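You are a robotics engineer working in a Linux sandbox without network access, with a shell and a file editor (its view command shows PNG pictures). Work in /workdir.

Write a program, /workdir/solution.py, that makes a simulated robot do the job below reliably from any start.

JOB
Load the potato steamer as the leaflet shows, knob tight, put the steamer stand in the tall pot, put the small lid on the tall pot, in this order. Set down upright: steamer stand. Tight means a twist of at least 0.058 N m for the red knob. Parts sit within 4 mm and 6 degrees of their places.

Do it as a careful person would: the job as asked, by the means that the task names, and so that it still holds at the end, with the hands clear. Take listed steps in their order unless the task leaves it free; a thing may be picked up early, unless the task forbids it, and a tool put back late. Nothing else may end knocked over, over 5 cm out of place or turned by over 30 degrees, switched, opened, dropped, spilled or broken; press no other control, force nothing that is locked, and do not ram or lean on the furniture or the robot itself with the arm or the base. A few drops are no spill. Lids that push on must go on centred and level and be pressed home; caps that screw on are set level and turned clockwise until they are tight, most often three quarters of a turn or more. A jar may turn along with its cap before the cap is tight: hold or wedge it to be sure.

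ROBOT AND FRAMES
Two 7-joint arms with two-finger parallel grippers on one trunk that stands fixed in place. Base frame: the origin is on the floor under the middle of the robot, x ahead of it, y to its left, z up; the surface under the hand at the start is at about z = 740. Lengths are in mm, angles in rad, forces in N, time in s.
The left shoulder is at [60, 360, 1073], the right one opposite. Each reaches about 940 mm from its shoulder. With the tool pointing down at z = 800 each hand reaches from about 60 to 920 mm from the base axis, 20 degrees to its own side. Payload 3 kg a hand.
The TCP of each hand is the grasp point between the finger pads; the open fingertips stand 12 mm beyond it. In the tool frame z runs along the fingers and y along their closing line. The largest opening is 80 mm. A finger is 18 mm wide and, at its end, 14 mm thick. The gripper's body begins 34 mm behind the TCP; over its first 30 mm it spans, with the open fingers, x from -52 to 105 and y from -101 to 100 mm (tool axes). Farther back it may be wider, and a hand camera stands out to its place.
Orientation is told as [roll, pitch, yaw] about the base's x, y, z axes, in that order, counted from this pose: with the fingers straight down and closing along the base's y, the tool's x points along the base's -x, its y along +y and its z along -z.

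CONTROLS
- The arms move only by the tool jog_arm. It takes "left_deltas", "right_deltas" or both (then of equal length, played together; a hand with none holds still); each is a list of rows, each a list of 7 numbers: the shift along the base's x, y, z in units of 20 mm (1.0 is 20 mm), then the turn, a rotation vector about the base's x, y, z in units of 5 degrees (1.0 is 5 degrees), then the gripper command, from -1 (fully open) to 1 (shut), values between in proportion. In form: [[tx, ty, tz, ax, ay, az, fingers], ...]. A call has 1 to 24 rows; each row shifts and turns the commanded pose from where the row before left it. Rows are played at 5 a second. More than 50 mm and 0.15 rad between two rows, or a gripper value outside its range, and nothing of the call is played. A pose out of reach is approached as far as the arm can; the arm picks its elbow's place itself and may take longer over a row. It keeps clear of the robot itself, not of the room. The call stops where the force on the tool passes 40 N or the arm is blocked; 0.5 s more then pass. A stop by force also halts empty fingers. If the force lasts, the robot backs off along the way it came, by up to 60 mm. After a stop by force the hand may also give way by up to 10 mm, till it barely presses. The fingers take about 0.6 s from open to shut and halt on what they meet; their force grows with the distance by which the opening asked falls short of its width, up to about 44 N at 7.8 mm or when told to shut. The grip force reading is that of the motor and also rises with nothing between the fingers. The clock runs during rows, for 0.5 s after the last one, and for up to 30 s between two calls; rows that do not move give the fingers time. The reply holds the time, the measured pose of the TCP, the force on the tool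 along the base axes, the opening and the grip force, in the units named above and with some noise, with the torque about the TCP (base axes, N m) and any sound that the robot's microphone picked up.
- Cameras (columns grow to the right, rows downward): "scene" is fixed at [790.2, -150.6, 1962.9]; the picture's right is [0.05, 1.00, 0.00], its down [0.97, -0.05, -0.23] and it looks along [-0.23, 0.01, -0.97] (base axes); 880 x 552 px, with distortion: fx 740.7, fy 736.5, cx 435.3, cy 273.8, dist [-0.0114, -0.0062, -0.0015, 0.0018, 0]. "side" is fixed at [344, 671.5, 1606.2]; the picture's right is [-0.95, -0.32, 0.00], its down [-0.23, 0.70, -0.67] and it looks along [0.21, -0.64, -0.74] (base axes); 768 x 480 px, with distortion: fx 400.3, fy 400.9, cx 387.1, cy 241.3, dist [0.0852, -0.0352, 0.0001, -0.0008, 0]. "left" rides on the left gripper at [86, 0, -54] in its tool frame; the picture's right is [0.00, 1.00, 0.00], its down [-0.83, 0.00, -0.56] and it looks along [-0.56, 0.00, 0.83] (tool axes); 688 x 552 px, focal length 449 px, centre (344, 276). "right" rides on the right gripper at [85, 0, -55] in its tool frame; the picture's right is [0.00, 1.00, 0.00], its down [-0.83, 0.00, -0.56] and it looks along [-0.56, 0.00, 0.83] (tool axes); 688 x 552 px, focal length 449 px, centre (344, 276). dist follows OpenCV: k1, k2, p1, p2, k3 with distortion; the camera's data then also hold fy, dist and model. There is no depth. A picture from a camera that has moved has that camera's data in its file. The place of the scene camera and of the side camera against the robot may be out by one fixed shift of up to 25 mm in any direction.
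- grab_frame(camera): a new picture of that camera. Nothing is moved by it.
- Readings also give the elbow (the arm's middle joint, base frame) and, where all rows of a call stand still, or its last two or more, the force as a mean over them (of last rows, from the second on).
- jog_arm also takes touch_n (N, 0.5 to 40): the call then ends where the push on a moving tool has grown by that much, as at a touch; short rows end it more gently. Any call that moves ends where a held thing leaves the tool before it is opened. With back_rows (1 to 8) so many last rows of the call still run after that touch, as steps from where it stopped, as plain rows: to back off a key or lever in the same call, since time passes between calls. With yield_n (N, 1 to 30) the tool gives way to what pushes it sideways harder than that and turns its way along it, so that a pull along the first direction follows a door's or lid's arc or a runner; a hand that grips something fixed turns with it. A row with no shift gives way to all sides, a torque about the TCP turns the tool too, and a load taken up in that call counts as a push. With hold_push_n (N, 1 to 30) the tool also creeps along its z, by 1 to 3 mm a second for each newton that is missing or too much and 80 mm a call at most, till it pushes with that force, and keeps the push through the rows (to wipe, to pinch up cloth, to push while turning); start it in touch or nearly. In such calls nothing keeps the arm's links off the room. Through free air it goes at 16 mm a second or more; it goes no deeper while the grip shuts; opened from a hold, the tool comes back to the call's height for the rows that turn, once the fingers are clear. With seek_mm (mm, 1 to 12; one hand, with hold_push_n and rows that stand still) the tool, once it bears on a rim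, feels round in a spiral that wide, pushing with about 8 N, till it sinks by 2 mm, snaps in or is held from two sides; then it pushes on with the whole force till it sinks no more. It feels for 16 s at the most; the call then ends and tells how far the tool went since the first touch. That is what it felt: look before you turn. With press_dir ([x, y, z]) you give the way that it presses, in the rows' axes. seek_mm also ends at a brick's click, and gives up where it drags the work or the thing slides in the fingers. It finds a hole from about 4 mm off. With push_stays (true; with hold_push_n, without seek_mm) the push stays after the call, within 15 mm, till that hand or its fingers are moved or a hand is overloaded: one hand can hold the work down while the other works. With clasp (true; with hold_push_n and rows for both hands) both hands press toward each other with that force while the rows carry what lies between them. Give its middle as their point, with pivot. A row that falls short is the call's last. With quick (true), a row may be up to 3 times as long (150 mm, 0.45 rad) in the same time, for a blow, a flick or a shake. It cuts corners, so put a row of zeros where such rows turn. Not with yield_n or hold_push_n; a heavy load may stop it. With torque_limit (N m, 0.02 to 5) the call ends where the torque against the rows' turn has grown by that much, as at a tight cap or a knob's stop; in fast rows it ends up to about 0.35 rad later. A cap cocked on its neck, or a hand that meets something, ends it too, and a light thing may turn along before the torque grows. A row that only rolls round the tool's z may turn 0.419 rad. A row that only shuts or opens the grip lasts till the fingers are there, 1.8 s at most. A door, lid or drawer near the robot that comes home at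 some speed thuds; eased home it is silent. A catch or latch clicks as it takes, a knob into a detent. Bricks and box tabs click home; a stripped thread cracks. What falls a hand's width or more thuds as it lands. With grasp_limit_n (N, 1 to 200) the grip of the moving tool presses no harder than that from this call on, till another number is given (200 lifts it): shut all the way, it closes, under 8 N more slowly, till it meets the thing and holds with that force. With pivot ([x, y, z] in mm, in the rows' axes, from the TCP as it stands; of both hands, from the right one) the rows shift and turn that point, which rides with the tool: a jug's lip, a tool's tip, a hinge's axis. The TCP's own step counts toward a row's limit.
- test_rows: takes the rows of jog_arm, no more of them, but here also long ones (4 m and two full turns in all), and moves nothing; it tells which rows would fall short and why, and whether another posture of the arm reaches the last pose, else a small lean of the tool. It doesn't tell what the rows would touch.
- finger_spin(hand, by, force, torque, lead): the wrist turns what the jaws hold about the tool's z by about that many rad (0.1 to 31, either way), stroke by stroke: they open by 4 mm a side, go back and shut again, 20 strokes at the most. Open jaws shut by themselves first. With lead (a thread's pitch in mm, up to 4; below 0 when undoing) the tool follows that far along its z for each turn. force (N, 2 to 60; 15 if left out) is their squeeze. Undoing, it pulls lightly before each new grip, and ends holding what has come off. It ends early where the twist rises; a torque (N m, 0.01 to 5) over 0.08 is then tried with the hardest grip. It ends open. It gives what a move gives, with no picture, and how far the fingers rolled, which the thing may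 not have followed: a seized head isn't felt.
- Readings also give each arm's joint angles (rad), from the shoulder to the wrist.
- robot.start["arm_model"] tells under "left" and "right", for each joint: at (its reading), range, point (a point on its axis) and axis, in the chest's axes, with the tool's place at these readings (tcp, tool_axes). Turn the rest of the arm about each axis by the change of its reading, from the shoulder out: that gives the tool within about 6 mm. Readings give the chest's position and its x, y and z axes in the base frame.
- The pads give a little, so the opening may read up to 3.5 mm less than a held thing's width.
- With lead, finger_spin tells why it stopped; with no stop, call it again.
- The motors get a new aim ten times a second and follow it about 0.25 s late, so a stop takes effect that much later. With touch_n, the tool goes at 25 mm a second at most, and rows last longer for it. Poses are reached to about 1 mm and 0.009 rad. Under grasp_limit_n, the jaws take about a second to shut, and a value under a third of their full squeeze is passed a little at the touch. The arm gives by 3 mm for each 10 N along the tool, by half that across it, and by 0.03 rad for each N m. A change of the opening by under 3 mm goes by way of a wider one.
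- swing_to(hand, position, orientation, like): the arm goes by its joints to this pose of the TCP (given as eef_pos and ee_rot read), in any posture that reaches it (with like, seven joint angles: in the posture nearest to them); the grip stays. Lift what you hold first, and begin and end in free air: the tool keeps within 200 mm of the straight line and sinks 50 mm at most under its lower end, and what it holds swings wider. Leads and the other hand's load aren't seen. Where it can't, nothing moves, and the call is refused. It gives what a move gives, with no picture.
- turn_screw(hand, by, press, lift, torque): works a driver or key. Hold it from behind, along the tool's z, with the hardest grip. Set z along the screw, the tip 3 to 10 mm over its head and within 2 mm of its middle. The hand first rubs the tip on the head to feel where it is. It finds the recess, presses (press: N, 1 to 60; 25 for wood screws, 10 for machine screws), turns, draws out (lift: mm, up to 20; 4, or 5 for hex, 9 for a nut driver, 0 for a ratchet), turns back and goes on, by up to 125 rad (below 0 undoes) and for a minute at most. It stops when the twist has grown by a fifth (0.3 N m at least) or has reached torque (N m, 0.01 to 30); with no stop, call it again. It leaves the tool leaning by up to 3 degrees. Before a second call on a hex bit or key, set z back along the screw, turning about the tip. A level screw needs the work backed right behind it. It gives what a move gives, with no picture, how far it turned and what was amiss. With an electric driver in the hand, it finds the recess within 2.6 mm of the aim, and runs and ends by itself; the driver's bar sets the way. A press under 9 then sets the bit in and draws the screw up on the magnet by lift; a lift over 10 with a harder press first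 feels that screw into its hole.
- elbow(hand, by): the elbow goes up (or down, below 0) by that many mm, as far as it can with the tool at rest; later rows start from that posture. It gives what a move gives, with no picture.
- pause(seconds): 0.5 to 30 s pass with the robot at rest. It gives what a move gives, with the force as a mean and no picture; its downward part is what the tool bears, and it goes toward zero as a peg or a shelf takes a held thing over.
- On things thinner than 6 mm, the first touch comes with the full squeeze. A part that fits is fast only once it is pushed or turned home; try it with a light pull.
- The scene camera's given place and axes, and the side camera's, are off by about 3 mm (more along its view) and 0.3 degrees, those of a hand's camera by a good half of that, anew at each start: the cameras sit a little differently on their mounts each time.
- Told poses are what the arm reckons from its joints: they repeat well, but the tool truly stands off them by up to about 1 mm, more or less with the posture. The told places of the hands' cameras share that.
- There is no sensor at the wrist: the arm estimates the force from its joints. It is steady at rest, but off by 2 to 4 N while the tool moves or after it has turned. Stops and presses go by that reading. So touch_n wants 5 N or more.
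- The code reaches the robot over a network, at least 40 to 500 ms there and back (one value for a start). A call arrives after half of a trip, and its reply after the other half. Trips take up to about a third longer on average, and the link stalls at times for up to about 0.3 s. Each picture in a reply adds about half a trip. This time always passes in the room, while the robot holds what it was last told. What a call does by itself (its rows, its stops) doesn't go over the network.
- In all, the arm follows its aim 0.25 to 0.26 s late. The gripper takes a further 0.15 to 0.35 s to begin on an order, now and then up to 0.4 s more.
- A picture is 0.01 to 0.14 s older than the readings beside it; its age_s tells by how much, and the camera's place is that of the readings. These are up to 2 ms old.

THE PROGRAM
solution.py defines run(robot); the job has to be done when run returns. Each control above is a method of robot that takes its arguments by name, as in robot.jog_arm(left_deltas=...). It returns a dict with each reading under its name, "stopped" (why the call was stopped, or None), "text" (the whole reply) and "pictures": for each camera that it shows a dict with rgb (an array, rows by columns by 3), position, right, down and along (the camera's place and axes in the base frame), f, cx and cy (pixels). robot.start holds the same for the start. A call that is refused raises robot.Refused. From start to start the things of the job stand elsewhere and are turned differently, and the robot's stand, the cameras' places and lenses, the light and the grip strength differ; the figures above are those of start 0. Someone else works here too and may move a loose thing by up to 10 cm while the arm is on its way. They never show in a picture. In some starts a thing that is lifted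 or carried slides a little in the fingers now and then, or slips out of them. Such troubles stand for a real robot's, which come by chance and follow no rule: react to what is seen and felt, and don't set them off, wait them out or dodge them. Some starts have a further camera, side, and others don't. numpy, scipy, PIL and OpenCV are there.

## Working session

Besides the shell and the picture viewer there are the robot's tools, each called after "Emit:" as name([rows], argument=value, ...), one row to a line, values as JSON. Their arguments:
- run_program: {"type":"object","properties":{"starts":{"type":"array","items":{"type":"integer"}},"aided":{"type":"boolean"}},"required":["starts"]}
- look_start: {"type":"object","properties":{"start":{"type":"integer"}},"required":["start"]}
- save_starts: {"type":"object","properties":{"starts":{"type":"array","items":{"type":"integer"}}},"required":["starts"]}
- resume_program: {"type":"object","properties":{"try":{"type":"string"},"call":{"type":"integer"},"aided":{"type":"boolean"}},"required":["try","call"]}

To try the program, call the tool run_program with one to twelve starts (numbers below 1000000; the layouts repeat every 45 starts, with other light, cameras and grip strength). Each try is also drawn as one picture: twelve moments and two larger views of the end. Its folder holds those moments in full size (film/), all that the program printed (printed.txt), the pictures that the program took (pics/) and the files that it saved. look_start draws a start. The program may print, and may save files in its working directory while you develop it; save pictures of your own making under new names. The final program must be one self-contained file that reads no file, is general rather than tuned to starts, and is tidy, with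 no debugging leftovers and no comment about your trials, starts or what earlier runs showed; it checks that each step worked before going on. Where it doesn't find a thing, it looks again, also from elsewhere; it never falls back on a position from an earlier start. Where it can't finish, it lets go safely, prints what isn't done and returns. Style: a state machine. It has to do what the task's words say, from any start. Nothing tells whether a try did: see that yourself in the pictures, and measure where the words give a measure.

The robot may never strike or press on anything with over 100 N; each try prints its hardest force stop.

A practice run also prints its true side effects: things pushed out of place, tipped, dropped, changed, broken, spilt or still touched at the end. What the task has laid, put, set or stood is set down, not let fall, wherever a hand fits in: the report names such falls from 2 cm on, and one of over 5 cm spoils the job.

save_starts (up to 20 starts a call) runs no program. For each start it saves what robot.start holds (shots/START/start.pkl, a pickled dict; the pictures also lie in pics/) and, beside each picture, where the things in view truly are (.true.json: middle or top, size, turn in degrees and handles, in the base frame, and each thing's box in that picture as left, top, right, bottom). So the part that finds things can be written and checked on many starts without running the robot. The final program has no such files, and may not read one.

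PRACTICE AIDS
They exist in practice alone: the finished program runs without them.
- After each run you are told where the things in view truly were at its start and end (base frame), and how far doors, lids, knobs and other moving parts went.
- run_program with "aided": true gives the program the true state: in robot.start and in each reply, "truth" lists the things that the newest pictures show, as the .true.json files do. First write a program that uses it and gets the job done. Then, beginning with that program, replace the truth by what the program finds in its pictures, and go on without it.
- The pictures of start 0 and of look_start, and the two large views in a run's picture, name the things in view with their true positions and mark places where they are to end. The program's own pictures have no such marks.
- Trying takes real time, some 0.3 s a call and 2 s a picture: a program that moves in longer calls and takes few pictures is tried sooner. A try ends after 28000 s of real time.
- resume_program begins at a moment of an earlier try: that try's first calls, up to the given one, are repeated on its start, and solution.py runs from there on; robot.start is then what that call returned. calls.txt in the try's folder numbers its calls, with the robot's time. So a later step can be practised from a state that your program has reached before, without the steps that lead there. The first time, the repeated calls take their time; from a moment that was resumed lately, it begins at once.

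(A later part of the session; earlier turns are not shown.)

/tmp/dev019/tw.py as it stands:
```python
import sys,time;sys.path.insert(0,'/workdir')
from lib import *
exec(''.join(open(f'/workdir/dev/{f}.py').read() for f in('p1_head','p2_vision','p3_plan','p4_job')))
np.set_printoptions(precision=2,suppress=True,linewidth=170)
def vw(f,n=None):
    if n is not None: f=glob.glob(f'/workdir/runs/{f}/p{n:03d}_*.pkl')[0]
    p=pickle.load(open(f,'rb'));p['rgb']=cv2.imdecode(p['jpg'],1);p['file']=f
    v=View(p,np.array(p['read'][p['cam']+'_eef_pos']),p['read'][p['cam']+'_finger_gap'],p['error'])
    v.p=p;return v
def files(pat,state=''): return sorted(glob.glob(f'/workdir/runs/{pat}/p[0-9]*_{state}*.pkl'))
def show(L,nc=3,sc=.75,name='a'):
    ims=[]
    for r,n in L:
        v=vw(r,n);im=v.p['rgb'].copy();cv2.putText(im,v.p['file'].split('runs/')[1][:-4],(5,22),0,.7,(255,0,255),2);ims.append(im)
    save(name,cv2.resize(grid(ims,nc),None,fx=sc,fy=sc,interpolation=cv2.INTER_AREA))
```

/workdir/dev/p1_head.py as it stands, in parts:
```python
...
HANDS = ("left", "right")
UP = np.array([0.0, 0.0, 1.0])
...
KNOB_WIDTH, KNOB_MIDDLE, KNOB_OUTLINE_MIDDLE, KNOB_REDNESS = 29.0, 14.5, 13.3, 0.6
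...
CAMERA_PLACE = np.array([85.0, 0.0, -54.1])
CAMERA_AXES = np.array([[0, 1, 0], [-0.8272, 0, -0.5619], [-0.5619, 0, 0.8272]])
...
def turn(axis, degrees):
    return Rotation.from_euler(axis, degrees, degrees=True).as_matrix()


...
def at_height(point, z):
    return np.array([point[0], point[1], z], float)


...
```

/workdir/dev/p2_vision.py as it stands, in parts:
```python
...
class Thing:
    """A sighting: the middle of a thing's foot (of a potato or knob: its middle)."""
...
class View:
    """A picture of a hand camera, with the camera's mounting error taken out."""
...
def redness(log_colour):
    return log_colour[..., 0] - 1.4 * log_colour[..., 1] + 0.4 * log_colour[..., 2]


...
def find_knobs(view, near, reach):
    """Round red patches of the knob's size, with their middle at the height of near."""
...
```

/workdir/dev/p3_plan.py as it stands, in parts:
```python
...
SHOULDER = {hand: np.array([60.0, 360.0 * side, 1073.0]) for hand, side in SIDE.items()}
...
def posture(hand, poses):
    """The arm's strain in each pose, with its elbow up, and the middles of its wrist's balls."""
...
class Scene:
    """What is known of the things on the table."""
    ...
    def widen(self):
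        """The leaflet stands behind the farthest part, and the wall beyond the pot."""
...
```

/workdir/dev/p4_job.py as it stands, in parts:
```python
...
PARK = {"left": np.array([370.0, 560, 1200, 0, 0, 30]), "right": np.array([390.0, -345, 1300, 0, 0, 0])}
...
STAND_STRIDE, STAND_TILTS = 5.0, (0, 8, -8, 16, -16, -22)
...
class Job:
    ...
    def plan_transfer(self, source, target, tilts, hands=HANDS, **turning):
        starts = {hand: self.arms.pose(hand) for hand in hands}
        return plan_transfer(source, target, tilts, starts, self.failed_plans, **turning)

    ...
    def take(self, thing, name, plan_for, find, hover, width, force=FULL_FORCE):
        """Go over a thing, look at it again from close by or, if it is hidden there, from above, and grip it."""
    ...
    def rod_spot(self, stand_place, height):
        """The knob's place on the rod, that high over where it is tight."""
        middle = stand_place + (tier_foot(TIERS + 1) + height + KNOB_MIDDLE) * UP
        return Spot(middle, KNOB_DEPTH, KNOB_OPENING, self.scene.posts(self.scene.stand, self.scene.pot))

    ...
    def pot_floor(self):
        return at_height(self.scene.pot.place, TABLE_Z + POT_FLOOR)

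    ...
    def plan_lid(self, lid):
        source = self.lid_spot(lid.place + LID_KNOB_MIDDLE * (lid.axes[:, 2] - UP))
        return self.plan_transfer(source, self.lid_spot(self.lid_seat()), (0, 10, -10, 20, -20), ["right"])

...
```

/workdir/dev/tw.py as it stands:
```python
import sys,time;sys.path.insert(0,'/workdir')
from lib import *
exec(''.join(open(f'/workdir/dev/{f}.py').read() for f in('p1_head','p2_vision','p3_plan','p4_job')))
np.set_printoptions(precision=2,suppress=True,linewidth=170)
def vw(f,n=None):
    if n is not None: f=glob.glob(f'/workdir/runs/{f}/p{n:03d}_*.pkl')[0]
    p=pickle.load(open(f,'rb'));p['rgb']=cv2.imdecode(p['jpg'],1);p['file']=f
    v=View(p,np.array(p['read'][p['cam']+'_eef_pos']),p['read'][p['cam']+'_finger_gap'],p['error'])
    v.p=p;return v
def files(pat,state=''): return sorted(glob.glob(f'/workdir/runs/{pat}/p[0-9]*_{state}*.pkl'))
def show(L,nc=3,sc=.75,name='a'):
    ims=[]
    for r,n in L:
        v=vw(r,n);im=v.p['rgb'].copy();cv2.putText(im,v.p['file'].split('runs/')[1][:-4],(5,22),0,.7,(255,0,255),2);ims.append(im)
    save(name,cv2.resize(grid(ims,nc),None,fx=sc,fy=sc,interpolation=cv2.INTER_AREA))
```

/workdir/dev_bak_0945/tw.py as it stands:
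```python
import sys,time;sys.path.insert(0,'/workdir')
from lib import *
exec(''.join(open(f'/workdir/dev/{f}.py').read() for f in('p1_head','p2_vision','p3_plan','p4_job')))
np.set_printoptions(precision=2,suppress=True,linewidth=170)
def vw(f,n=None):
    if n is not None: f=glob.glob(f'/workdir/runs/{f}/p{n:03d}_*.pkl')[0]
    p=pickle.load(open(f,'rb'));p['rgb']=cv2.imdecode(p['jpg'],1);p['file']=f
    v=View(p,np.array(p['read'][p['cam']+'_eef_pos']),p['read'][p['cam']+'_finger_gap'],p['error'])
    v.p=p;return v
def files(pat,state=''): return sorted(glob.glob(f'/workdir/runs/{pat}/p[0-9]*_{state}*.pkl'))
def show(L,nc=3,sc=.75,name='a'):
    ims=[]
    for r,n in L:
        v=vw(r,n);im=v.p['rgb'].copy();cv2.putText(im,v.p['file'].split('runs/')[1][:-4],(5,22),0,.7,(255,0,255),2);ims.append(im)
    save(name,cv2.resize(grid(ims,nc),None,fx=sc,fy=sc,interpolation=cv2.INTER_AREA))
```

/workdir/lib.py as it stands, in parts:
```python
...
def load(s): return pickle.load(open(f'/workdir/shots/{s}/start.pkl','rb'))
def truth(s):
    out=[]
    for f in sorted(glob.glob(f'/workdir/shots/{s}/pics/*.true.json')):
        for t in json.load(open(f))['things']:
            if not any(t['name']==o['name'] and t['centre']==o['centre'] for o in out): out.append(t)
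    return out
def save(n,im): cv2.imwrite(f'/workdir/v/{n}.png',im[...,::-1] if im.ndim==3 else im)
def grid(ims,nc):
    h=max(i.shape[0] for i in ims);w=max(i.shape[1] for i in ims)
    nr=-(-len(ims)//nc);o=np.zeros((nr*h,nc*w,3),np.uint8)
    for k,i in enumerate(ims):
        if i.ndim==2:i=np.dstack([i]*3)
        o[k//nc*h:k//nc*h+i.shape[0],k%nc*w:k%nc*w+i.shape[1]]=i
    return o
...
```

```bash
cd /workdir && cat dev/p2_vision.py
```

```text
# ---------------------------------------------------------------------- seeing


def sample(image, pixels):
    """Bilinear values of an image at an array of (column, row)."""
    grid = np.asarray(pixels, np.float32)
    flat = grid.reshape(-1, grid.shape[-2] if grid.ndim > 1 else 1, 2)
    values = cv2.remap(image, flat, None, cv2.INTER_LINEAR, borderMode=cv2.BORDER_REPLICATE)
    return values.reshape(grid.shape[:-1] + image.shape[2:])


@dataclass(eq=False)
class Thing:
    """A sighting: the middle of a thing's foot (of a potato or knob: its middle)."""
    place: np.ndarray
    score: float = 0.0
    axes: np.ndarray = field(default_factory=lambda: np.eye(3))
    eye: np.ndarray = None
    rims: np.ndarray = ()

    @property
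    def yaw(self):
        return np.degrees(np.arctan2(self.axes[1, 0], self.axes[0, 0]))

    @property
    def slant(self):
        return np.degrees(np.arccos(np.clip(self.axes[2, 2], -1, 1)))

    @property
    def seen_twice(self):
        """One picture scores 1 at the most; the scores of pictures that agree are added up."""
        return self.score > 1

    def seen_from(self, tcp, tool):
        """The same thing in the tool's axes."""
        return Thing((self.place - tcp) @ tool, self.score, tool.T @ self.axes)

    def carried_by(self, tcp, tool):
        """A thing given in the tool's axes, back in the base frame."""
        return Thing(tcp + tool @ self.place, self.score, tool @ self.axes)

    def pose_to_be(self, place, yaw, hand_yaw):
        """The pose, near that yaw of the hand, that holds this thing level at a place and yaw."""
        tool = turn("z", yaw) @ self.axes.T
        angles = Rotation.from_matrix(tool * (-1, 1, -1)).as_euler("xyz", degrees=True)
        return np.r_[place - tool @ self.place, angles[:2], hand_yaw + wrap(angles[2] - hand_yaw)]


class View:
    """A picture of a hand camera, with the camera's mounting error taken out."""

    def __init__(self, picture, tcp, gap, error):
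        self.rgb = np.asarray(picture["rgb"])
        self.log = np.log(cv2.GaussianBlur(np.float32(self.rgb), (0, 0), 0.7) + 10)
        self.focal = picture["f"]
        self.centre = np.array([picture["cx"], picture["cy"]]) - 0.5
        self.told_axes = np.array([picture[k] for k in ("right", "down", "along")], float)
        self.tool = self.told_axes.T @ CAMERA_AXES
        self.told_eye = np.array(picture["position"], float)
        self.tcp, self.gap = tcp, gap
        self.sightings = {}
        self.correct(error)
        self.free = np.zeros(self.rgb.shape[:2], np.float32)
        self.free[2:-2, 2:-2] = 1
        for side in (-1, 1):
            self.hide([self.tcp + self.tool @ (x, side * (gap / 2 + y), z)
                       for x in (-10, 10) for y, z in ((-1.5, 12.5), (16, 12.5), (-1.5, -6), (30, -30), (0, -30))])

    def correct(self, error):
        """error: a shift (mm) and a turn about the TCP (mrad), both in the camera's axes."""
        twist = Rotation.from_rotvec(error[3:] @ self.told_axes / 1000).as_matrix()
        self.axes = self.told_axes @ twist.T
        self.eye = self.tcp + twist @ (self.told_eye - self.tcp + error[:3] @ self.told_axes)

    def hide(self, points):
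        """Leave out the part of the picture that these points span."""
        cv2.fillConvexPoly(self.free, cv2.convexHull(self.pixel(points).astype(np.int32)), 0)

    def pixel(self, points):
        local = (np.asarray(points, float) - self.eye) @ self.axes.T
        return self.centre + self.focal * local[..., :2] / np.maximum(local[..., 2:], 10)

    def ray(self, pixels):
        flat = (np.asarray(pixels, float) - self.centre) / self.focal
        return unit(flat @ self.axes[:2] + self.axes[2])

    def on_level(self, pixels, z):
        ray = self.ray(pixels)
        return self.eye + ray * (z - self.eye[2]) / np.minimum(ray[..., 2:], -0.01)

    def sees(self, points):
        return sample(self.free, self.pixel(points)) > 0.99

    def all(self, find, z):
        """What a finder makes out anywhere in the picture, on one level."""
        if (find, z) not in self.sightings:
            self.sightings[find, z] = find(self, self.on_level(self.centre, z), 420)
        return self.sightings[find, z]

    def plan(self, centre, reach, step):
        """The picture laid on the level plane through centre: points, colours, validity."""
        offsets = np.arange(-reach, reach + step / 2, step)
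        grid = np.stack(np.meshgrid(offsets, offsets, [0.0], indexing="ij"), -1)[:, :, 0] + centre
        pixels = self.pixel(grid)
        blur = 0.4 * step * self.focal / np.linalg.norm(centre - self.eye)
        return grid, sample(cv2.GaussianBlur(self.log, (0, 0), blur), pixels), sample(self.free, pixels) > 0.99

    def nearest_edges(self, image, pixels, normals, reach, rising=False):
        """Offset along each normal to the strongest edge within reach, and its strength."""
        steps = np.arange(-reach - 1, reach + 1.01, 0.25)
        profile = sample(image, pixels[:, None] + steps[:, None] * normals[:, None])
        change = profile[:, 8:] - profile[:, :-8]
        strength = np.maximum(change, 0) if rising else np.linalg.norm(change, axis=-1)
        steps = steps[4:-4]
        best = np.argmax(strength * np.exp(-0.3 * (steps / reach) ** 2), axis=1)
        return steps[best], strength[np.arange(len(best)), best]


def calibrate_on_pads(view):
    """The camera's shift and roll on its mount, from where the finger pads show."""
    along = np.linspace(0, 1, 12)[:, None, None]
    points = (PAD_EDGES[:, 0] * (1 - along) + PAD_EDGES[:, 1] * along).reshape(-1, 3)
    ahead = np.tile(unit(PAD_EDGES[:, 1] - PAD_EDGES[:, 0]), (len(along), 1))

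    def outline(x):
        view.correct(np.array([*x[:3], 0, 0, x[3]]))
        pixels, normals = [], []
        for side in (1, -1):
            a, b = (view.pixel(view.tcp + (p - (0, view.gap / 2, 0)) * (1, side, 1) @ view.tool.T)
                    for p in (points, points + ahead))
            pixels.append(a)
            normals.append(side * unit(b - a)[:, ::-1] * (1, -1))
        return np.vstack(pixels), np.vstack(normals)

    def contrast(x):
        pixels, normals = outline(x)
        rise = np.tanh(sample(grey, pixels + 3 * normals) - sample(grey, pixels - 3 * normals))
        return (rise.reshape(-1, len(PAD_EDGES)) @ PAD_EDGE_TRUST).sum()

    grey = view.log.mean(axis=2)
    span = np.arange(-6, 6.1, 0.75)
    x = max((np.array([a, b, c, 0]) for a, b, c in product(span, span, range(-8, 9, 2))), key=contrast)
    for reach in (5, 3, 2):
        pixels, normals = outline(x)
        offset, strength = view.nearest_edges(grey, pixels, normals, reach, rising=True)
        weight = strength / (strength + 0.15)

        def misfit(x):
            moved = ((outline(x)[0] - pixels) * normals).sum(axis=1)
            return np.r_[(moved - offset) * weight, x / 3]

        x = least_squares(misfit, x, loss="cauchy", f_scale=0.7).x
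    return np.array([*x[:3], 0, 0, x[3]])


class RingSearch:
    """How well circles on one level follow the edges of a picture, for each centre."""

    def __init__(self, view, centre, reach, step=1.5):
        self.step = step
        self.grid, self.colour, valid = view.plan(centre, reach + 100, step)
        self.valid = cv2.erode(valid.astype(np.float32), np.ones((3, 3), np.uint8))
        self.inside = apart(self.grid, centre) <= reach
        slope = (cv2.Sobel(self.colour, cv2.CV_32F, 0, 1) + 1j * cv2.Sobel(self.colour, cv2.CV_32F, 1, 0)) / 8
        self.edges = self.valid * (slope ** 2).mean(axis=2) / ((abs(slope) ** 2).mean(axis=2) + 0.02 ** 2)

    def offsets(self, radius):
        count = int(radius / self.step) + 3
        span = np.arange(-count, count + 1) * self.step
        return span[:, None] + 1j * span[None, :]

    @staticmethod
    def sweep(image, kernel):
        return cv2.filter2D(image.astype(np.float32), -1, kernel.astype(np.float32), borderType=cv2.BORDER_CONSTANT)

    def ring(self, radius):
        offsets = self.offsets(radius)
        band = np.exp(-0.5 * ((abs(offsets) - radius) / (0.6 * self.step)) ** 2)
        band /= band.sum()
        phase = 2 * np.angle(offsets)
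        match = self.sweep(self.edges.real, band * np.cos(phase)) + self.sweep(self.edges.imag, band * np.sin(phase))
        return match / np.maximum(self.sweep(self.valid, band), 0.65)

    def peaks(self, score, least, spacing):
        """Indices of the local maxima of a score, the best first."""
        score = np.where(self.inside, score, -1)
        top = (score == ndimage.maximum_filter(score, int(spacing / self.step))) & (score > least)
        return sorted(zip(*np.nonzero(top)), key=lambda index: -score[index])


def fit_rings(view, rings, thing, height_play=2.0, slant_play=1.0, reaches=(4, 2.5, 1.5)):
    """Refine the pose of a thing so that its circles lie on the edges of the picture."""
    points, ahead = [], []
    for x, y, z, radius in rings:
        angles = np.linspace(0, 360, int(20 + 1.5 * radius), endpoint=False)
        points.append((x, y, z) + radius * heading(angles))
        ahead.append(points[-1] + 0.1 * heading(angles + 90))
    points, ahead = np.vstack(points), np.vstack(ahead)
    play = np.array([30, 30, height_play, slant_play, slant_play, 10])

    def pose(x):
        return thing.place + x[:3], Rotation.from_rotvec(x[3:], degrees=True).as_matrix() @ thing.axes

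    def project(x, local):
        place, axes = pose(x)
        return view.pixel(place + local @ axes.T)

    x = np.zeros(6)
    for reach in reaches:
        pixels = project(x, points)
        normals = unit(project(x, ahead) - pixels)[:, ::-1] * (1, -1)
        offset, strength = view.nearest_edges(view.log, pixels, normals, reach)
        shown = sample(view.free, pixels) > 0.99
        weight = shown * strength / (strength + 0.1)

        def misfit(x):
            miss = ((project(x, points) - pixels) * normals).sum(axis=1) - offset
            return np.r_[0.5 * weight * miss / (1 + (2 * miss / reach) ** 2) ** 0.4, x / play]

        x = least_squares(misfit, x).x
    miss = ((project(x, points) - pixels) * normals).sum(axis=1) - offset
    score = (weight * (abs(miss) < 1)).sum() / max(shown.sum(), len(points) / 2)
    place, axes = pose(x)
    return Thing(place, score, axes, view.eye)


def ring_colour(view, centre, radii):
    """Median log colour on level circles round a point."""
    points = centre + np.multiply.outer(radii, heading(np.arange(0, 360, 10))).reshape(-1, 3)
    shown = view.sees(points)
    return np.median(sample(view.log, view.pixel(points[shown] if shown.any() else points)), axis=0)


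def warmth(log_colour):
    return log_colour[..., 0] - log_colour[..., 2]


def redness(log_colour):
    return log_colour[..., 0] - 1.4 * log_colour[..., 1] + 0.4 * log_colour[..., 2]


def find_plates(view, near, reach, least=0.5, play=3.0):
    """Plates that stand, hub up, with their foot at about the height of near."""
    search = RingSearch(view, near + PLATE_DISC * UP, reach)
    cups = search.ring(CUP_RADIUS)
    best, best_yaw = np.full(cups.shape, -9.0, np.float32), np.zeros(cups.shape)
    for yaw in np.arange(0, 120, 2.5):
        shifts = np.rint(CUP_CIRCLE * heading(yaw + CUP_ANGLES)[:, :2] / search.step).astype(int)
        total = sum(np.roll(cups, tuple(-shift), (0, 1)) for shift in shifts)
        best_yaw[total > best] = yaw
        best = np.maximum(best, total)
    score = 0.4 * search.ring(PLATE_RADIUS) + 0.2 * best
    plates = []
    for index in search.peaks(score, least, 160):
        guess = Thing(search.grid[index] - PLATE_DISC * UP, axes=turn("z", best_yaw[index]))
        plate = fit_rings(view, PLATE_RINGS + HUB_RINGS, guess, play, play)
        plates.append(replace(plate, score=score[index]))
    return plates


def find_bare_stand(view, near, reach):
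    """The stand without plates: a plain metal disc on the wood."""
    _, _, height, radius = STAND_RINGS[0]
    search = RingSearch(view, at_height(near, TABLE_Z + height), reach)
    score = search.ring(radius)
    found = []
    for index in search.peaks(score, 0.55, 80):
        centre = search.grid[index]
        inside, outside = ring_colour(view, centre, [35, 50]), ring_colour(view, centre, [66, 72])
        if warmth(outside) - warmth(inside) > 0.2:
            stand = fit_rings(view, STAND_RINGS, Thing(centre - height * UP), 0.7, 0.1)
            found.append(replace(stand, score=score[index]))
    return found


def find_stand(view, near, reach, tiers, least=0.4):
    """The stand with so many plates on it; it has the yaw of its top plate."""
    if not tiers:
        return find_bare_stand(view, near, reach)
    top = near + tier_foot(tiers) * UP
    return [replace(plate, place=at_height(plate.place, near[2]))
            for plate in find_plates(view, top, reach, least, 0.7) if abs(plate.place[2] - top[2]) < 7]


def find_full_stand(view, near, reach):
    return find_stand(view, near, reach, TIERS)


def find_pot(view, near, reach):
    """The open pot: a bright rim round a dark inside. Its yaw is that of the handles."""
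    (_, _, height, outer), (_, _, _, inner) = POT_RINGS
    search = RingSearch(view, at_height(near, TABLE_Z + height), reach)
    score = (search.ring(outer) + search.ring(inner)) / 2
    found = []
    for index in search.peaks(score, 0.5, 120):
        centre = search.grid[index]
        rim, inside = ring_colour(view, centre, [(outer + inner) / 2]), ring_colour(view, centre, [78, 84])
        if rim.mean() - inside.mean() > 0.5:
            pot = fit_rings(view, POT_RINGS, Thing(centre - height * UP), 0.7, 0.1, (2.5, 2, 1.5))
            yaws = np.arange(0, 180, 5.0)
            bars = pot.place + HANDLE_HEIGHT * UP + HANDLE_REACH * heading(yaws[:, None] + (-10, 0, 10, 170, 180, 190))
            yaw = yaws[np.argmax(redness(sample(view.log, view.pixel(bars))).mean(axis=1))]
            found.append(replace(pot, score=score[index], axes=turn("z", yaw)))
    return found


def find_lid(view, near, reach):
    """The lid, with its foot at about the height of near: a steel band round a red knob."""
    (_, _, height, outer), (_, _, inner_height, inner) = LID_RINGS
    search = RingSearch(view, near + height * UP, reach)
    score = (search.ring(outer) + RingSearch(view, near + inner_height * UP, reach).ring(inner)) / 2
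    found = []
    for index in search.peaks(score, 0.35, 120):
        foot = search.grid[index] - height * UP
        if redness(ring_colour(view, foot + LID_KNOB_MIDDLE * UP, [17])) > 0.7:
            lid = fit_rings(view, LID_RINGS, Thing(foot), 3.0, 2.0)
            found.append(replace(lid, score=score[index]))
    return found


def find_knobs(view, near, reach):
    """Round red patches of the knob's size, with their middle at the height of near."""
    red = cv2.morphologyEx(np.uint8(redness(view.log) > KNOB_REDNESS), cv2.MORPH_CLOSE, np.ones((5, 5), np.uint8))
    neck = int(KNOB_WIDTH / 4 * view.focal / np.linalg.norm(near - view.eye)) | 1
    red = cv2.morphologyEx(red, cv2.MORPH_OPEN, cv2.getStructuringElement(cv2.MORPH_ELLIPSE, (neck, neck)))
    found = []
    for contour in cv2.findContours(red, cv2.RETR_EXTERNAL, cv2.CHAIN_APPROX_NONE)[0]:
        hull = cv2.convexHull(contour)
        if cv2.contourArea(contour) < max(150, 0.8 * cv2.contourArea(hull)):
            continue
        rays = view.ray(hull[:, 0])
        sight = unit(rays.mean(axis=0))
        across = sight_axes(sight)
        flat = (rays / (rays @ sight)[:, None] @ across.T).astype(np.float32) * 1000
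        moments = cv2.moments(flat)
        middle = sight + np.array([moments["m10"], moments["m01"]]) / moments["m00"] / 1000 @ across
        place = view.on_level(view.pixel(view.eye + 100 * middle), near[2])
        width = 2 * np.sqrt(moments["m00"] / np.pi) * np.linalg.norm(place - view.eye) / 1000
        roundness = moments["m00"] / (np.pi * cv2.minEnclosingCircle(flat)[1] ** 2)
        if abs(width - KNOB_WIDTH - 0.5) < 4.5 and roundness > 0.7 and apart(place, near) <= reach:
            found.append(Thing(place, roundness, eye=view.eye))
    return sorted(found, key=lambda knob: -knob.score)


def knob_top(view, middle):
    """Where the knob's top points. From above, its neck shows if it is on its side, its hole if it is on its head."""
    def outline(place, axes, size=1.0):
        mask = np.zeros(view.free.shape, np.uint8)
        for part in KNOB_PARTS:
            points = np.vstack([drum(place, size * radius, [size * height], axes) for height, radius in part])
            cv2.fillConvexPoly(mask, cv2.convexHull(np.rint(view.pixel(points)).astype(np.int32)), 1)
        return mask > 0

    def overlap(axes):
        shift = np.argwhere(red).mean(axis=0) - np.argwhere(outline(middle, axes)).mean(axis=0)
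        mask = outline(view.on_level(view.pixel(middle) + shift[::-1], middle[2]), axes)
        return (mask & red).sum() / (mask | red).sum()

    red = ndimage.binary_fill_holes((redness(view.log) > KNOB_REDNESS) & outline(middle, np.eye(3), 1.5))
    sideways = max((turn("yz", (90, yaw)) for yaw in range(0, 360, 10)), key=overlap)
    if overlap(sideways) > max(overlap(np.eye(3)), overlap(turn("y", 180))) + 0.01:
        return sideways[:, 2]
    hole, face = (ring_colour(view, middle + 12 * UP, [radius])[0] for radius in (1, 6))
    return -UP if face - hole > 0.6 else UP


def knob_on_rod(view, stand):
    return redness(ring_colour(view, stand.place + ROD_TOP * UP, [8, 11])) > KNOB_REDNESS / 2


def sight_axes(sight):
    """Two unit vectors across a line of sight (or across each of many)."""
    first = unit(np.cross(sight, (0.6, 0.8, 0.0)))
    return np.stack([first, np.cross(sight, first)], axis=-2)


def yellowness(view):
    smooth = cv2.GaussianBlur(np.float32(view.rgb), (0, 0), 1.0)
    return np.log(np.maximum(0.3 * smooth[..., 0] + 0.7 * smooth[..., 1] - smooth[..., 2], 0) + 15)


def fit_potato(view, guess, yellow):
    """Fit an ellipse to a potato's outline. Gives its middle, at the distance of the guess."""
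    angles = np.radians(np.arange(0, 360, 7.5))
    shape = np.stack([np.cos(angles), np.sin(angles), np.ones_like(angles), np.cos(2 * angles), np.sin(2 * angles)], 1)
    spokes = shape[:, :2] @ sight_axes(unit(guess - view.eye))
    stiffness = np.diag([0.05, 0.05, 0.7, 0.7, 0.7])
    x = np.zeros(5)
    for reach in (3.5, 2.5, 1.5):
        middle = guess + x[:2] @ spokes[[0, len(angles) // 4]]
        points = middle + (POTATO_RADIUS + shape[:, 2:] @ x[2:])[:, None] * spokes
        pixels = view.pixel(points)
        inward = view.pixel(points - spokes) - pixels
        scale = np.linalg.norm(inward, axis=1)
        offset, strength = view.nearest_edges(yellow, pixels, unit(inward), np.ceil(reach * scale.mean()), rising=True)
        shown = sample(view.free, pixels) > 0.99
        wanted = shape @ x - offset / scale
        for _ in range(4):
            weight = shown * strength / (strength + 0.08) / np.hypot(1, 2 * (wanted - shape @ x) / reach)
            x = np.linalg.lstsq(np.vstack([shape * weight[:, None], stiffness]),
                                np.r_[wanted * weight, np.zeros(5)], rcond=None)[0]
    agree = shown * strength / (strength + 0.04) * (abs(wanted - shape @ x) < 0.8)
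    plausible = abs(x[2]) < 2.6 and np.hypot(x[3], x[4]) < 2.6
    score = plausible * agree.sum() / max(shown.sum(), len(angles) / 3)
    return Thing(guess + x[:2] @ spokes[[0, len(angles) // 4]], score, eye=view.eye)


def find_potatoes(view, near, reach, least=0.62):
    """Round patches, yellower than all round them, with their middle at the height of near."""
    yellow = yellowness(view)
    grid, _, valid = view.plan(near, reach, 2.5)
    across = sight_axes(unit(grid - view.eye))
    pixels = view.pixel(grid)
    first, second = (view.pixel(grid + across[..., k, :]) - pixels for k in (0, 1))
    soft = cv2.GaussianBlur(yellow, (0, 0), view.focal / np.linalg.norm(near - view.eye))
    drops = []
    for angle in np.radians(np.arange(0, 360, 22.5)):
        spoke = np.cos(angle) * first + np.sin(angle) * second
        outside = np.minimum(sample(soft, pixels + 16 * spoke), sample(soft, pixels + 19 * spoke))
        drops.append(np.tanh(3 * (sample(soft, pixels + 11 * spoke) - outside)))
    score = np.where(valid & (apart(grid, near) <= reach), np.sort(drops, axis=0)[:12].mean(axis=0), -1)
    found = []
    for index in zip(*np.nonzero((score == ndimage.maximum_filter(score, 13)) & (score > 0.15))):
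        potato = fit_potato(view, grid[index], yellow)
        potato.place = view.on_level(view.pixel(potato.place), near[2])
        colour = ring_colour(view, potato.place, [3, 6, 9])
        if potato.score > least and colour[1] - colour[2] > 0.3 and redness(colour) < 0.25:
            found.append(potato)
    return sorted(found, key=lambda potato: -potato.score)


def read_cups(view, stand, tiers):
    """For each cup of the top plate: its seat, and the potato in it or None."""
    foot = stand.place + tier_foot(tiers) * UP
    metal = ring_colour(view, foot + PLATE_DISC * UP, [PLATE_RADIUS - 4])
    yellow = yellowness(view)
    cups = []
    for seat in foot + CUP_SEAT * UP + CUP_CIRCLE * heading(stand.yaw + CUP_ANGLES):
        potato = None
        if warmth(ring_colour(view, seat, [4, 8, 11])) - warmth(metal) > 0.4:
            potato = fit_potato(view, fit_potato(view, seat, yellow).place, yellow)
            potato.place = view.on_level(view.pixel(potato.place), seat[2])
        cups.append((seat, potato))
    return cups


def wood_warmth(view):
    """The warmth of colour that parts the wooden table from the trays."""
    levels = (np.clip(warmth(view.log), -0.2, 1.2) * 150 + 30).astype(np.uint8)
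    return cv2.threshold(levels, 0, 1, cv2.THRESH_OTSU)[0] / 150 - 0.2


def read_ground(view, middle, wood):
    """Height of the ground under a small thing, and posts round it where a tray's rim may be."""
    grid, colour, valid = view.plan(at_height(middle, TABLE_Z + TRAY_RIM), 60, 3.0)
    aside = np.linalg.norm(np.cross(unit(grid - view.eye), middle - view.eye), axis=-1)
    tray = warmth(colour) < wood
    valid &= aside > POTATO_RADIUS + 3
    close = valid & (aside < POTATO_RADIUS + 8)
    on_tray = 2 * (tray & close).sum() > close.sum()
    other = ndimage.binary_opening(valid & (tray != on_tray))
    rim = grid[other & ~ndimage.binary_erosion(other) & (apart(grid, middle) < 52)]
    return TABLE_Z + on_tray * TRAY_FLOOR, [(x, y, 5 if on_tray else 2, z, 0) for x, y, z in rim]
```

Emit:
save_starts(starts=[30,31,32,33,34,35,36,37,38,39,40,41,42,43,44,85,86,131,176,221])

```text
shots/30: start.pkl, pics/000_scene.true.json, pics/000_right.true.json, pics/000_left.true.json, pics/000_side.true.json
shots/31: start.pkl, pics/000_scene.true.json, pics/000_right.true.json, pics/000_left.true.json, pics/000_side.true.json
shots/32: start.pkl, pics/000_scene.true.json, pics/000_right.true.json, pics/000_left.true.json, pics/000_side.true.json
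shots/33: start.pkl, pics/000_scene.true.json, pics/000_right.true.json, pics/000_left.true.json, pics/000_side.true.json
shots/34: start.pkl, pics/000_scene.true.json, pics/000_right.true.json, pics/000_left.true.json, pics/000_side.true.json
shots/35: start.pkl, pics/000_scene.true.json, pics/000_right.true.json, pics/000_left.true.json, pics/000_side.true.json
shots/36: start.pkl, pics/000_scene.true.json, pics/000_right.true.json, pics/000_left.true.json, pics/000_side.true.json
shots/37: start.pkl, pics/000_scene.true.json, pics/000_right.true.json, pics/000_left.true.json, pics/000_side.true.json
shots/38: start.pkl, pics/000_scene.true.json, pics/000_right.true.json, pics/000_left.true.json, pics/000_side.true.json
shots/39: start.pkl, pics/000_scene.true.json, pics/000_right.true.json, pics/000_left.true.json, pics/000_side.true.json
shots/40: start.pkl, pics/000_scene.true.json, pics/000_right.true.json, pics/000_left.true.json, pics/000_side.true.json
shots/41: start.pkl, pics/000_scene.true.json, pics/000_right.true.json, pics/000_left.true.json, pics/000_side.true.json
shots/42: start.pkl, pics/000_scene.true.json, pics/000_right.true.json, pics/000_left.true.json, pics/000_side.true.json
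shots/43: start.pkl, pics/000_scene.true.json, pics/000_right.true.json, pics/000_left.true.json, pics/000_side.true.json
shots/44: start.pkl, pics/000_scene.true.json, pics/000_right.true.json, pics/000_left.true.json, pics/000_side.true.json
shots/85: start.pkl, pics/000_scene.true.json, pics/000_right.true.json, pics/000_left.true.json, pics/000_side.true.json
shots/86: start.pkl, pics/000_scene.true.json, pics/000_right.true.json, pics/000_left.true.json, pics/000_side.true.json
shots/131: start.pkl, pics/000_scene.true.json, pics/000_right.true.json, pics/000_left.true.json, pics/000_side.true.json
shots/176: start.pkl, pics/000_scene.true.json, pics/000_right.true.json, pics/000_left.true.json, pics/000_side.true.json
shots/221: start.pkl, pics/000_scene.true.json, pics/000_right.true.json, pics/000_left.true.json, pics/000_side.true.json
```

```bash
cd /workdir && cat > dev/t30.py <<'E'
exec(open('/workdir/dev/tw.py').read())
class FakeArms:
    def pose(self,h): return PARK[h]
def mkjob(s):
    T=truth(s); j=object.__new__(Job); j.scene=sc=Scene(); j.arms=FakeArms(); j.failed_plans=[]; j.free_places=[]; j.touch_ups=Counter(); j.knob_tight=j.stand_in_pot=False
    def g(k,z=None): return [Thing(np.array(t['centre'],float) if z is None else at_height(t['centre'],z),2,turn('z',t['yaw'])) for t in T if k in t['name']]
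    sc.stand=(g('stand',740)+[None])[0]; sc.pot=(g('tall',740)+[None])[0]; sc.lid=(g('lid',740)+[None])[0]; sc.knob=(g('knob')+[None])[0]
    sc.plates=g('plate',744); sc.potatoes=g('scrub'); sc.widen(); return j
if __name__=='__main__':
  for s in list(range(45))+[85,86,131,176,221]:
    j=mkjob(s); sc=j.scene
    if not sc.stand: print(s,'nostand'); continue
    sc.tiers=3; sc.plates=[]; sc.potatoes=[]
    sp=j.rod_spot(sc.stand.place,6)
    reach={h:np.linalg.norm(posture(h,sp.pose(0,np.array([0.])))[1][0,0]-SHOULDER[h]).round() for h in HANDS}
    k=j.plan_transfer(sp,sp,(0,))
    st=j.plan_transfer(j.rod_spot(sc.stand.place,-3),j.rod_spot(j.pot_floor(),-3),STAND_TILTS,['right']) if sc.pot else None
    l=j.plan_lid(sc.lid) if sc.lid and sc.pot else None
    print(s,sc.stand.place[:2],*reach.values(),'knob',k.hand[0],round(k.cost,1),'| pot',sc.pot and sc.pot.place[:2],st and (round(float(st.cost),1),int(st.take[4])),'lid',sc.lid and sc.lid.place[:2],l and (round(float(l.cost),1),int(l.take[4])))
E
python3 dev/t30.py
```

```text
0 [603.   8.] 561.0 570.0 knob r 0.1 | pot [ 549. -470.] (0.2, 8) lid [ 705. -190.] (0.2, 10)
1 [591.  64.] 522.0 593.0 knob r 0.1 | pot [ 568. -365.] (0.3, 8) lid [ 670. -140.] (0.2, 10)
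2 [448.  65.] 402.0 490.0 knob r 0.4 | pot [ 434. -429.] (0.4, 8) lid [ 650. -148.] (0.2, 10)
3 [701. -54.] 677.0 624.0 knob r 0.0 | pot [ 721. -516.] (0.0, 0) lid [ 820. -240.] (0.3, -10)
4 [653.  48.] 584.0 634.0 knob l 0.0 | pot [ 559. -400.] (0.3, 0) lid [ 670. -140.] (0.2, 10)
5 [695.  60.] 616.0 675.0 knob l 0.0 | pot [ 689. -404.] (0.4, -8) lid [ 820. -140.] (0.6, -10)
6 [555.  51.] 498.0 557.0 knob r 0.2 | pot [ 560. -435.] (0.2, 8) lid [ 692. -156.] (0.2, 10)
7 [736.  26.] 668.0 692.0 knob l 0.9 | pot [ 641. -457.] (0.6, -8) lid [ 820. -190.] (0.5, -10)
8 [645.  60.] 571.0 634.0 knob l 0.0 | pot [ 698. -431.] (0.1, 0) lid [ 814. -141.] (0.5, -10)
9 [448.  43.] 416.0 474.0 knob r 0.4 | pot [ 451. -390.] (0.3, 8) lid [ 570. -140.] (0.3, 10)
10 [496.  46.] 452.0 510.0 knob r 0.3 | pot [ 658. -415.] (0.2, 8) lid [ 770. -140.] (0.0, 0)
11 [589.  89.] 509.0 608.0 knob l 0.2 | pot [ 641. -450.] (0.2, 0) lid [ 770. -140.] (0.0, 0)
12 [553.  61.] 491.0 562.0 knob r 0.2 | pot [ 586. -425.] (0.2, 8) lid [ 688. -141.] (0.2, 10)
13 [544.  65.] 481.0 558.0 knob r 0.2 | pot [ 525. -421.] (0.3, 8) lid [ 670. -140.] (0.2, 10)
14 [565.  87.] 488.0 588.0 knob r 0.2 | pot [ 558. -404.] (0.3, 8) lid [ 670. -140.] (0.2, 10)
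15 [646.  47.] 578.0 627.0 knob l 0.0 | pot [ 647. -399.] (0.2, 0) lid [ 770. -140.] (0.0, 0)
16 [587.  -2.] 553.0 551.0 knob l 0.1 | pot [ 618. -474.] (0.2, 8) lid [ 720. -190.] (0.2, 0)
17 [575.   0.] 542.0 542.0 knob l 0.1 | pot [ 592. -470.] (0.2, 8) lid [ 738. -194.] (0.2, 0)
18 [545.  10.] 512.0 524.0 knob r 0.2 | pot [ 531. -469.] (0.2, 8) lid [ 670. -190.] (0.2, 10)
19 [671.   7.] 620.0 627.0 knob l 0.0 | pot [ 667. -435.] (0.1, 0) lid [ 770. -190.] (0.0, 0)
20 [671.  52.] 598.0 651.0 knob l 0.0 | pot [ 608. -395.] (0.3, 0) lid [ 770. -140.] (0.1, 0)
21 [553.  62.] 490.0 563.0 knob r 0.2 | pot [ 507. -426.] (0.3, 8) lid [ 670. -140.] (0.2, 10)
22 [658.  24.] 600.0 625.0 knob l 0.0 | pot [ 698. -458.] (0.1, 0) lid [ 770. -190.] (0.0, 0)
23 [678.  64.] 599.0 663.0 knob l 0.0 | pot [ 589. -418.] (0.5, -8) lid [ 727. -143.] (0.2, 0)
24 [495.  24.] 464.0 495.0 knob r 0.3 | pot [ 520. -435.] (0.3, 8) lid [ 620. -190.] (0.3, 10)
25 [695.  60.] 616.0 675.0 knob l 0.0 | pot [ 673. -399.] (0.5, -8) lid [ 820. -140.] (0.6, -10)
26 [645.  60.] 571.0 634.0 knob l 0.0 | pot [ 633. -346.] (0.2, 0) lid [ 770. -140.] (0.1, 0)
27 [760.  66.] 673.0 733.0 knob l 1.3 | pot [ 760. -413.] (1.2, -16) lid [ 820. -140.] (0.5, -10)
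28 [546.  65.] 483.0 560.0 knob r 0.2 | pot [ 571. -407.] (0.3, 8) lid [ 678. -144.] (0.2, 10)
29 [689. -19.] 648.0 629.0 knob r 0.0 | pot [ 685. -493.] (0.0, 0) lid [ 820. -240.] (0.4, -10)
30 [546.  58.] 487.0 555.0 knob r 0.2 | pot [ 527. -381.] (0.3, 8) lid [ 743. -144.] (0.2, 0)
31 [537.  65.] 475.0 553.0 knob r 0.2 | pot [ 499. -407.] (0.3, 8) lid [ 663. -145.] (0.2, 10)
32 [636. -34.] 612.0 576.0 knob l 0.0 | pot [ 716. -509.] (0.0, 0) lid [ 813. -244.] (0.2, 0)
33 [551.  51.] 494.0 554.0 knob r 0.2 | pot [ 586. -413.] (0.2, 8) lid [ 670. -140.] (0.2, 10)
34 [592.  37.] 537.0 578.0 knob r 0.1 | pot [ 515. -459.] (0.2, 8) lid [ 720. -190.] (0.2, 10)
35 [643.  69.] 566.0 638.0 knob l 0.1 | pot [ 675. -411.] (0.2, 0) lid [ 770. -140.] (0.0, 0)
36 [478.  64.] 427.0 510.0 knob r 0.3 | pot [ 497. -416.] (0.3, 8) lid [ 670. -140.] (0.2, 10)
37 [408.  55.] 378.0 456.0 knob r 0.4 | pot [ 505. -346.] (0.3, 8) lid [ 670. -140.] (0.2, 10)
38 [747. -33.] 705.0 675.0 knob r 1.4 | pot [ 809. -501.] (0.3, -8) lid [ 870. -240.] (1.1, -20)
39 [629.  60.] 557.0 621.0 knob l 0.1 | pot [ 560. -382.] (0.3, 8) lid [ 670. -140.] (0.2, 10)
40 [773.  55.] 689.0 739.0 knob l 202.9 | pot [ 531. -416.] (1.2, -22) lid [ 843. -180.] (0.9, -10)
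41 [805.  71.] 713.0 774.0 knob l 406.6 | pot [ 768. -410.] (102.6, -22) lid [ 870. -140.] (1.6, -20)
42 [629.  10.] 582.0 593.0 knob r 0.0 | pot [ 609. -445.] (0.2, 8) lid [ 720. -190.] (0.2, 0)
43 [650.  50.] 580.0 632.0 knob l 0.0 | pot [ 636. -443.] (0.2, 0) lid [ 770. -140.] (0.0, 0)
44 [611. -36.] 592.0 553.0 knob l 0.1 | pot [ 698. -495.] (0.1, 0) lid [ 820. -240.] (0.4, -10)
85 [773.  55.] 689.0 739.0 knob l 202.9 | pot [ 531. -416.] (1.2, -22) lid [ 843. -180.] (0.9, -10)
86 [805.  71.] 713.0 774.0 knob l 406.6 | pot [ 768. -410.] (102.6, -22) lid [ 870. -140.] (1.6, -20)
131 [805.  71.] 713.0 774.0 knob l 406.6 | pot [ 768. -410.] (102.6, -22) lid [ 870. -140.] (1.6, -20)
176 [805.  71.] 713.0 774.0 knob l 406.6 | pot [ 768. -410.] (102.6, -22) lid [ 870. -140.] (1.6, -20)
221 [805.  71.] 713.0 774.0 knob l 406.6 | pot [ 768. -410.] (102.6, -22) lid [ 870. -140.] (1.6, -20)
```

```bash
cd /workdir && ls runs/040_start36/pics | wc -l; ls runs/040_start36/pics | head -8; ls runs/040_start36/pics | tail -4; grep -n grab runs/040_start36/calls.txt | awk 'NR>38' | cut -c1-90 | head -70; cat dev/ed.py ed.py 2>/dev/null; ls dev
```

```text
200
000_left.json
000_left.png
000_right.json
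000_right.png
000_scene.json
000_scene.png
000_side.json
000_side.png
586_right.json
586_right.png
592_right.json
592_right.png
209:209 453.5 s grab_frame
221:221 481.6 s grab_frame
225:225 487.8 s grab_frame
231:231 499.5 s grab_frame
238:238 514.3 s grab_frame
242:242 522.5 s grab_frame
248:248 533.6 s grab_frame
255:255 546.0 s grab_frame
259:259 553.4 s grab_frame
266:266 564.6 s grab_frame
273:273 576.0 s grab_frame
279:279 588.7 s grab_frame
285:285 599.5 s grab_frame
293:293 613.3 s grab_frame
304:304 635.2 s grab_frame
315:315 652.7 s grab_frame
325:325 673.1 s grab_frame
329:329 679.7 s grab_frame
335:335 691.4 s grab_frame
341:341 701.3 s grab_frame
348:348 711.7 s grab_frame
355:355 729.4 s grab_frame
362:362 746.8 s grab_frame
369:369 764.4 s grab_frame
376:376 782.1 s grab_frame
383:383 799.2 s grab_frame
390:390 816.4 s grab_frame
397:397 834.1 s grab_frame
404:404 851.7 s grab_frame
409:409 861.0 s grab_frame
412:412 866.1 s grab_frame
415:415 871.3 s grab_frame
418:418 876.5 s grab_frame
421:421 881.8 s grab_frame
424:424 887.0 s grab_frame
429:429 899.2 s grab_frame
431:431 901.0 s grab_frame
435:435 908.5 s grab_frame
437:437 910.4 s grab_frame
441:441 916.5 s grab_frame
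443:443 918.3 s grab_frame
446:446 922.9 s grab_frame
448:448 924.8 s grab_frame
452:452 942.0 s grab_frame
462:462 960.6 s grab_frame
466:466 971.3 s grab_frame
472:472 981.8 s grab_frame
477:477 991.9 s grab_frame
480:480 997.1 s grab_frame
483:483 1002.5 s grab_frame
490:490 1013.9 s grab_frame
494:494 1023.4 s grab_frame
498:498 1030.5 s grab_frame
513:513 1081.1 s grab_frame
521:521 1103.0 s grab_frame
525:525 1108.9 s grab_frame
532:532 1127.4 s grab_frame
538:538 1137.9 s grab_frame
import sys
def sub(f,*pairs):
    p='/workdir/dev/'+f;s=open(p).read()
    for a,b in zip(pairs[::2],pairs[1::2]):
        if s.count(a)!=1: print('!!!! count',s.count(a),repr(a[:70]));continue
        s=s.replace(a,b)
    open(p,'w').write(s)
def between(f,a,b,new):
    p='/workdir/dev/'+f;s=open(p).read();i=s.index(a);j=s.index(b,i+1)
    open(p,'w').write(s[:i]+new+s[j:])
base.py
cal1.py
cal2.py
e1.py
e2.py
e3.py
e4.py
e5.py
e6.py
p1_head.py
p2_vision.py
p3_plan.py
p4_job.py
p9_debug.py
p9_resume.py
t1.py
t10.py
t11.py
t12.py
t13.py
t14.py
t2.py
t20.py
t21.py
t22.py
t23.py
t24.py
t25.py
t26.py
t3.py
t30.py
t31.py
t32.py
t33.py
t34.py
t35.py
t36.py
t37.py
t38.py
t4.py
t40.py
t41.py
t42.py
t43.py
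t44.py
t45.py
t46.py
t47.py
t48.py
t49.py
t5.py
t6.py
t7.py
t8.py
t9.py
tv.py
tw.py
x1.py
x10.py
x2.py
x3.py
x4.py
x5.py
x6.py
x7.py
x8.py
x9.py
```

```bash
cd /workdir && ls runs/040_start36/pics/*.png | sed -n 74,78p; cat runs/040_start36/pics/592_right.json; cat > dev/t50.py <<'E'
exec(open('/workdir/dev/tw.py').read())
def pv(f,gap=29):
    j=json.load(open(f[:-3]+'json')); j['rgb']=cv2.imread(f)[...,::-1].copy()
    ax=np.array([j[k] for k in('right','down','along')]); tool=ax.T@CAMERA_AXES
    return View(j,np.array(j['position'])-tool@CAMERA_PLACE,gap,np.zeros(6))
if __name__=='__main__':
  fs=sorted(glob.glob('/workdir/runs/040_start36/pics/*.png'))[74:76]; ims=[]
  for f in fs:
    v=pv(f); print(f,[[ (k.place,k.score) for k in find_knobs(v,v.tcp-d*UP,25)] for d in(6,12,0)])
    m=v.rgb.copy(); m[redness(v.log)>KNOB_REDNESS]=(0,255,0); ims+=[v.rgb[300:,150:540],m[300:,150:540]]
  save('a',grid(ims,2))
E
python3 dev/t50.py
```

```text
runs/040_start36/pics/464_left.png
runs/040_start36/pics/467_left.png
runs/040_start36/pics/470_left.png
runs/040_start36/pics/473_left.png
runs/040_start36/pics/479_left.png
{"position": [496.0, -414.7, 1179.2], "right": [-0.0054, 1.0, -0.0055], "down": [0.9971, 0.0057, 0.0749], "along": [0.075, -0.0051, -0.9971], "f": 449.4, "cx": 344.0, "cy": 276.0, "age_s": 0.029}/workdir/runs/040_start36/pics/467_left.png [[(array([484.37,  62.44, 896.37]), 0.8725147557413715)], [], [(array([475.66,  64.51, 902.37]), 0.8797150059786294)]]
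/workdir/runs/040_start36/pics/470_left.png [[(array([484.05,  60.56, 896.33]), 0.8439099358856554)], [], [(array([476.75,  65.79, 902.33]), 0.8496424410064404)]]
```

View /workdir/v/a.png

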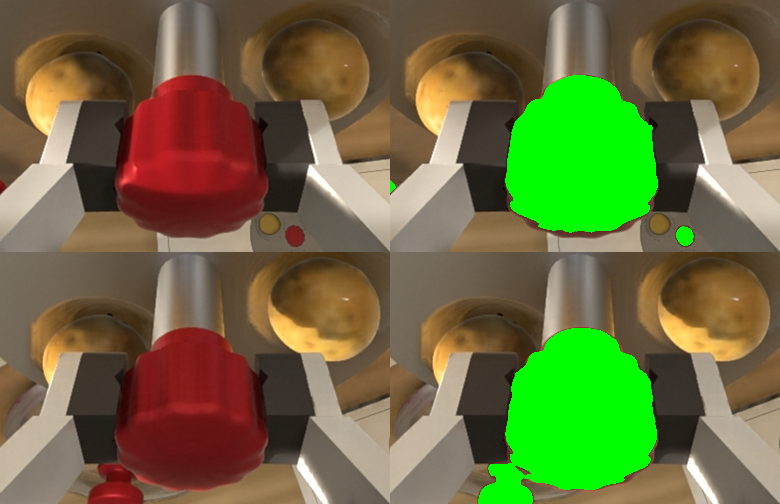

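```bash
cd /workdir && cat > dev/t51.py <<'E'
__name__='x';exec(open('/workdir/dev/t50.py').read())
fs=sorted(glob.glob('/workdir/runs/040_start36/pics/*.png'))[76:80]; ims=[]
for f in fs:
    v=pv(f); print(f,[len(find_knobs(v,v.tcp-d*UP,25)) for d in(6,12,0)])
    m=v.rgb.copy(); m[redness(v.log)>KNOB_REDNESS]=(0,255,0); ims+=[v.rgb[300:,150:540],m[300:,150:540]]
save('a',grid(ims[:4],2))
E
python3 dev/t51.py
```

```text
/workdir/runs/040_start36/pics/473_left.png [0, 0, 0]
/workdir/runs/040_start36/pics/479_left.png [0, 0, 0]
/workdir/runs/040_start36/pics/481_right.png [0, 0, 0]
/workdir/runs/040_start36/pics/485_left.png [0, 0, 0]
```

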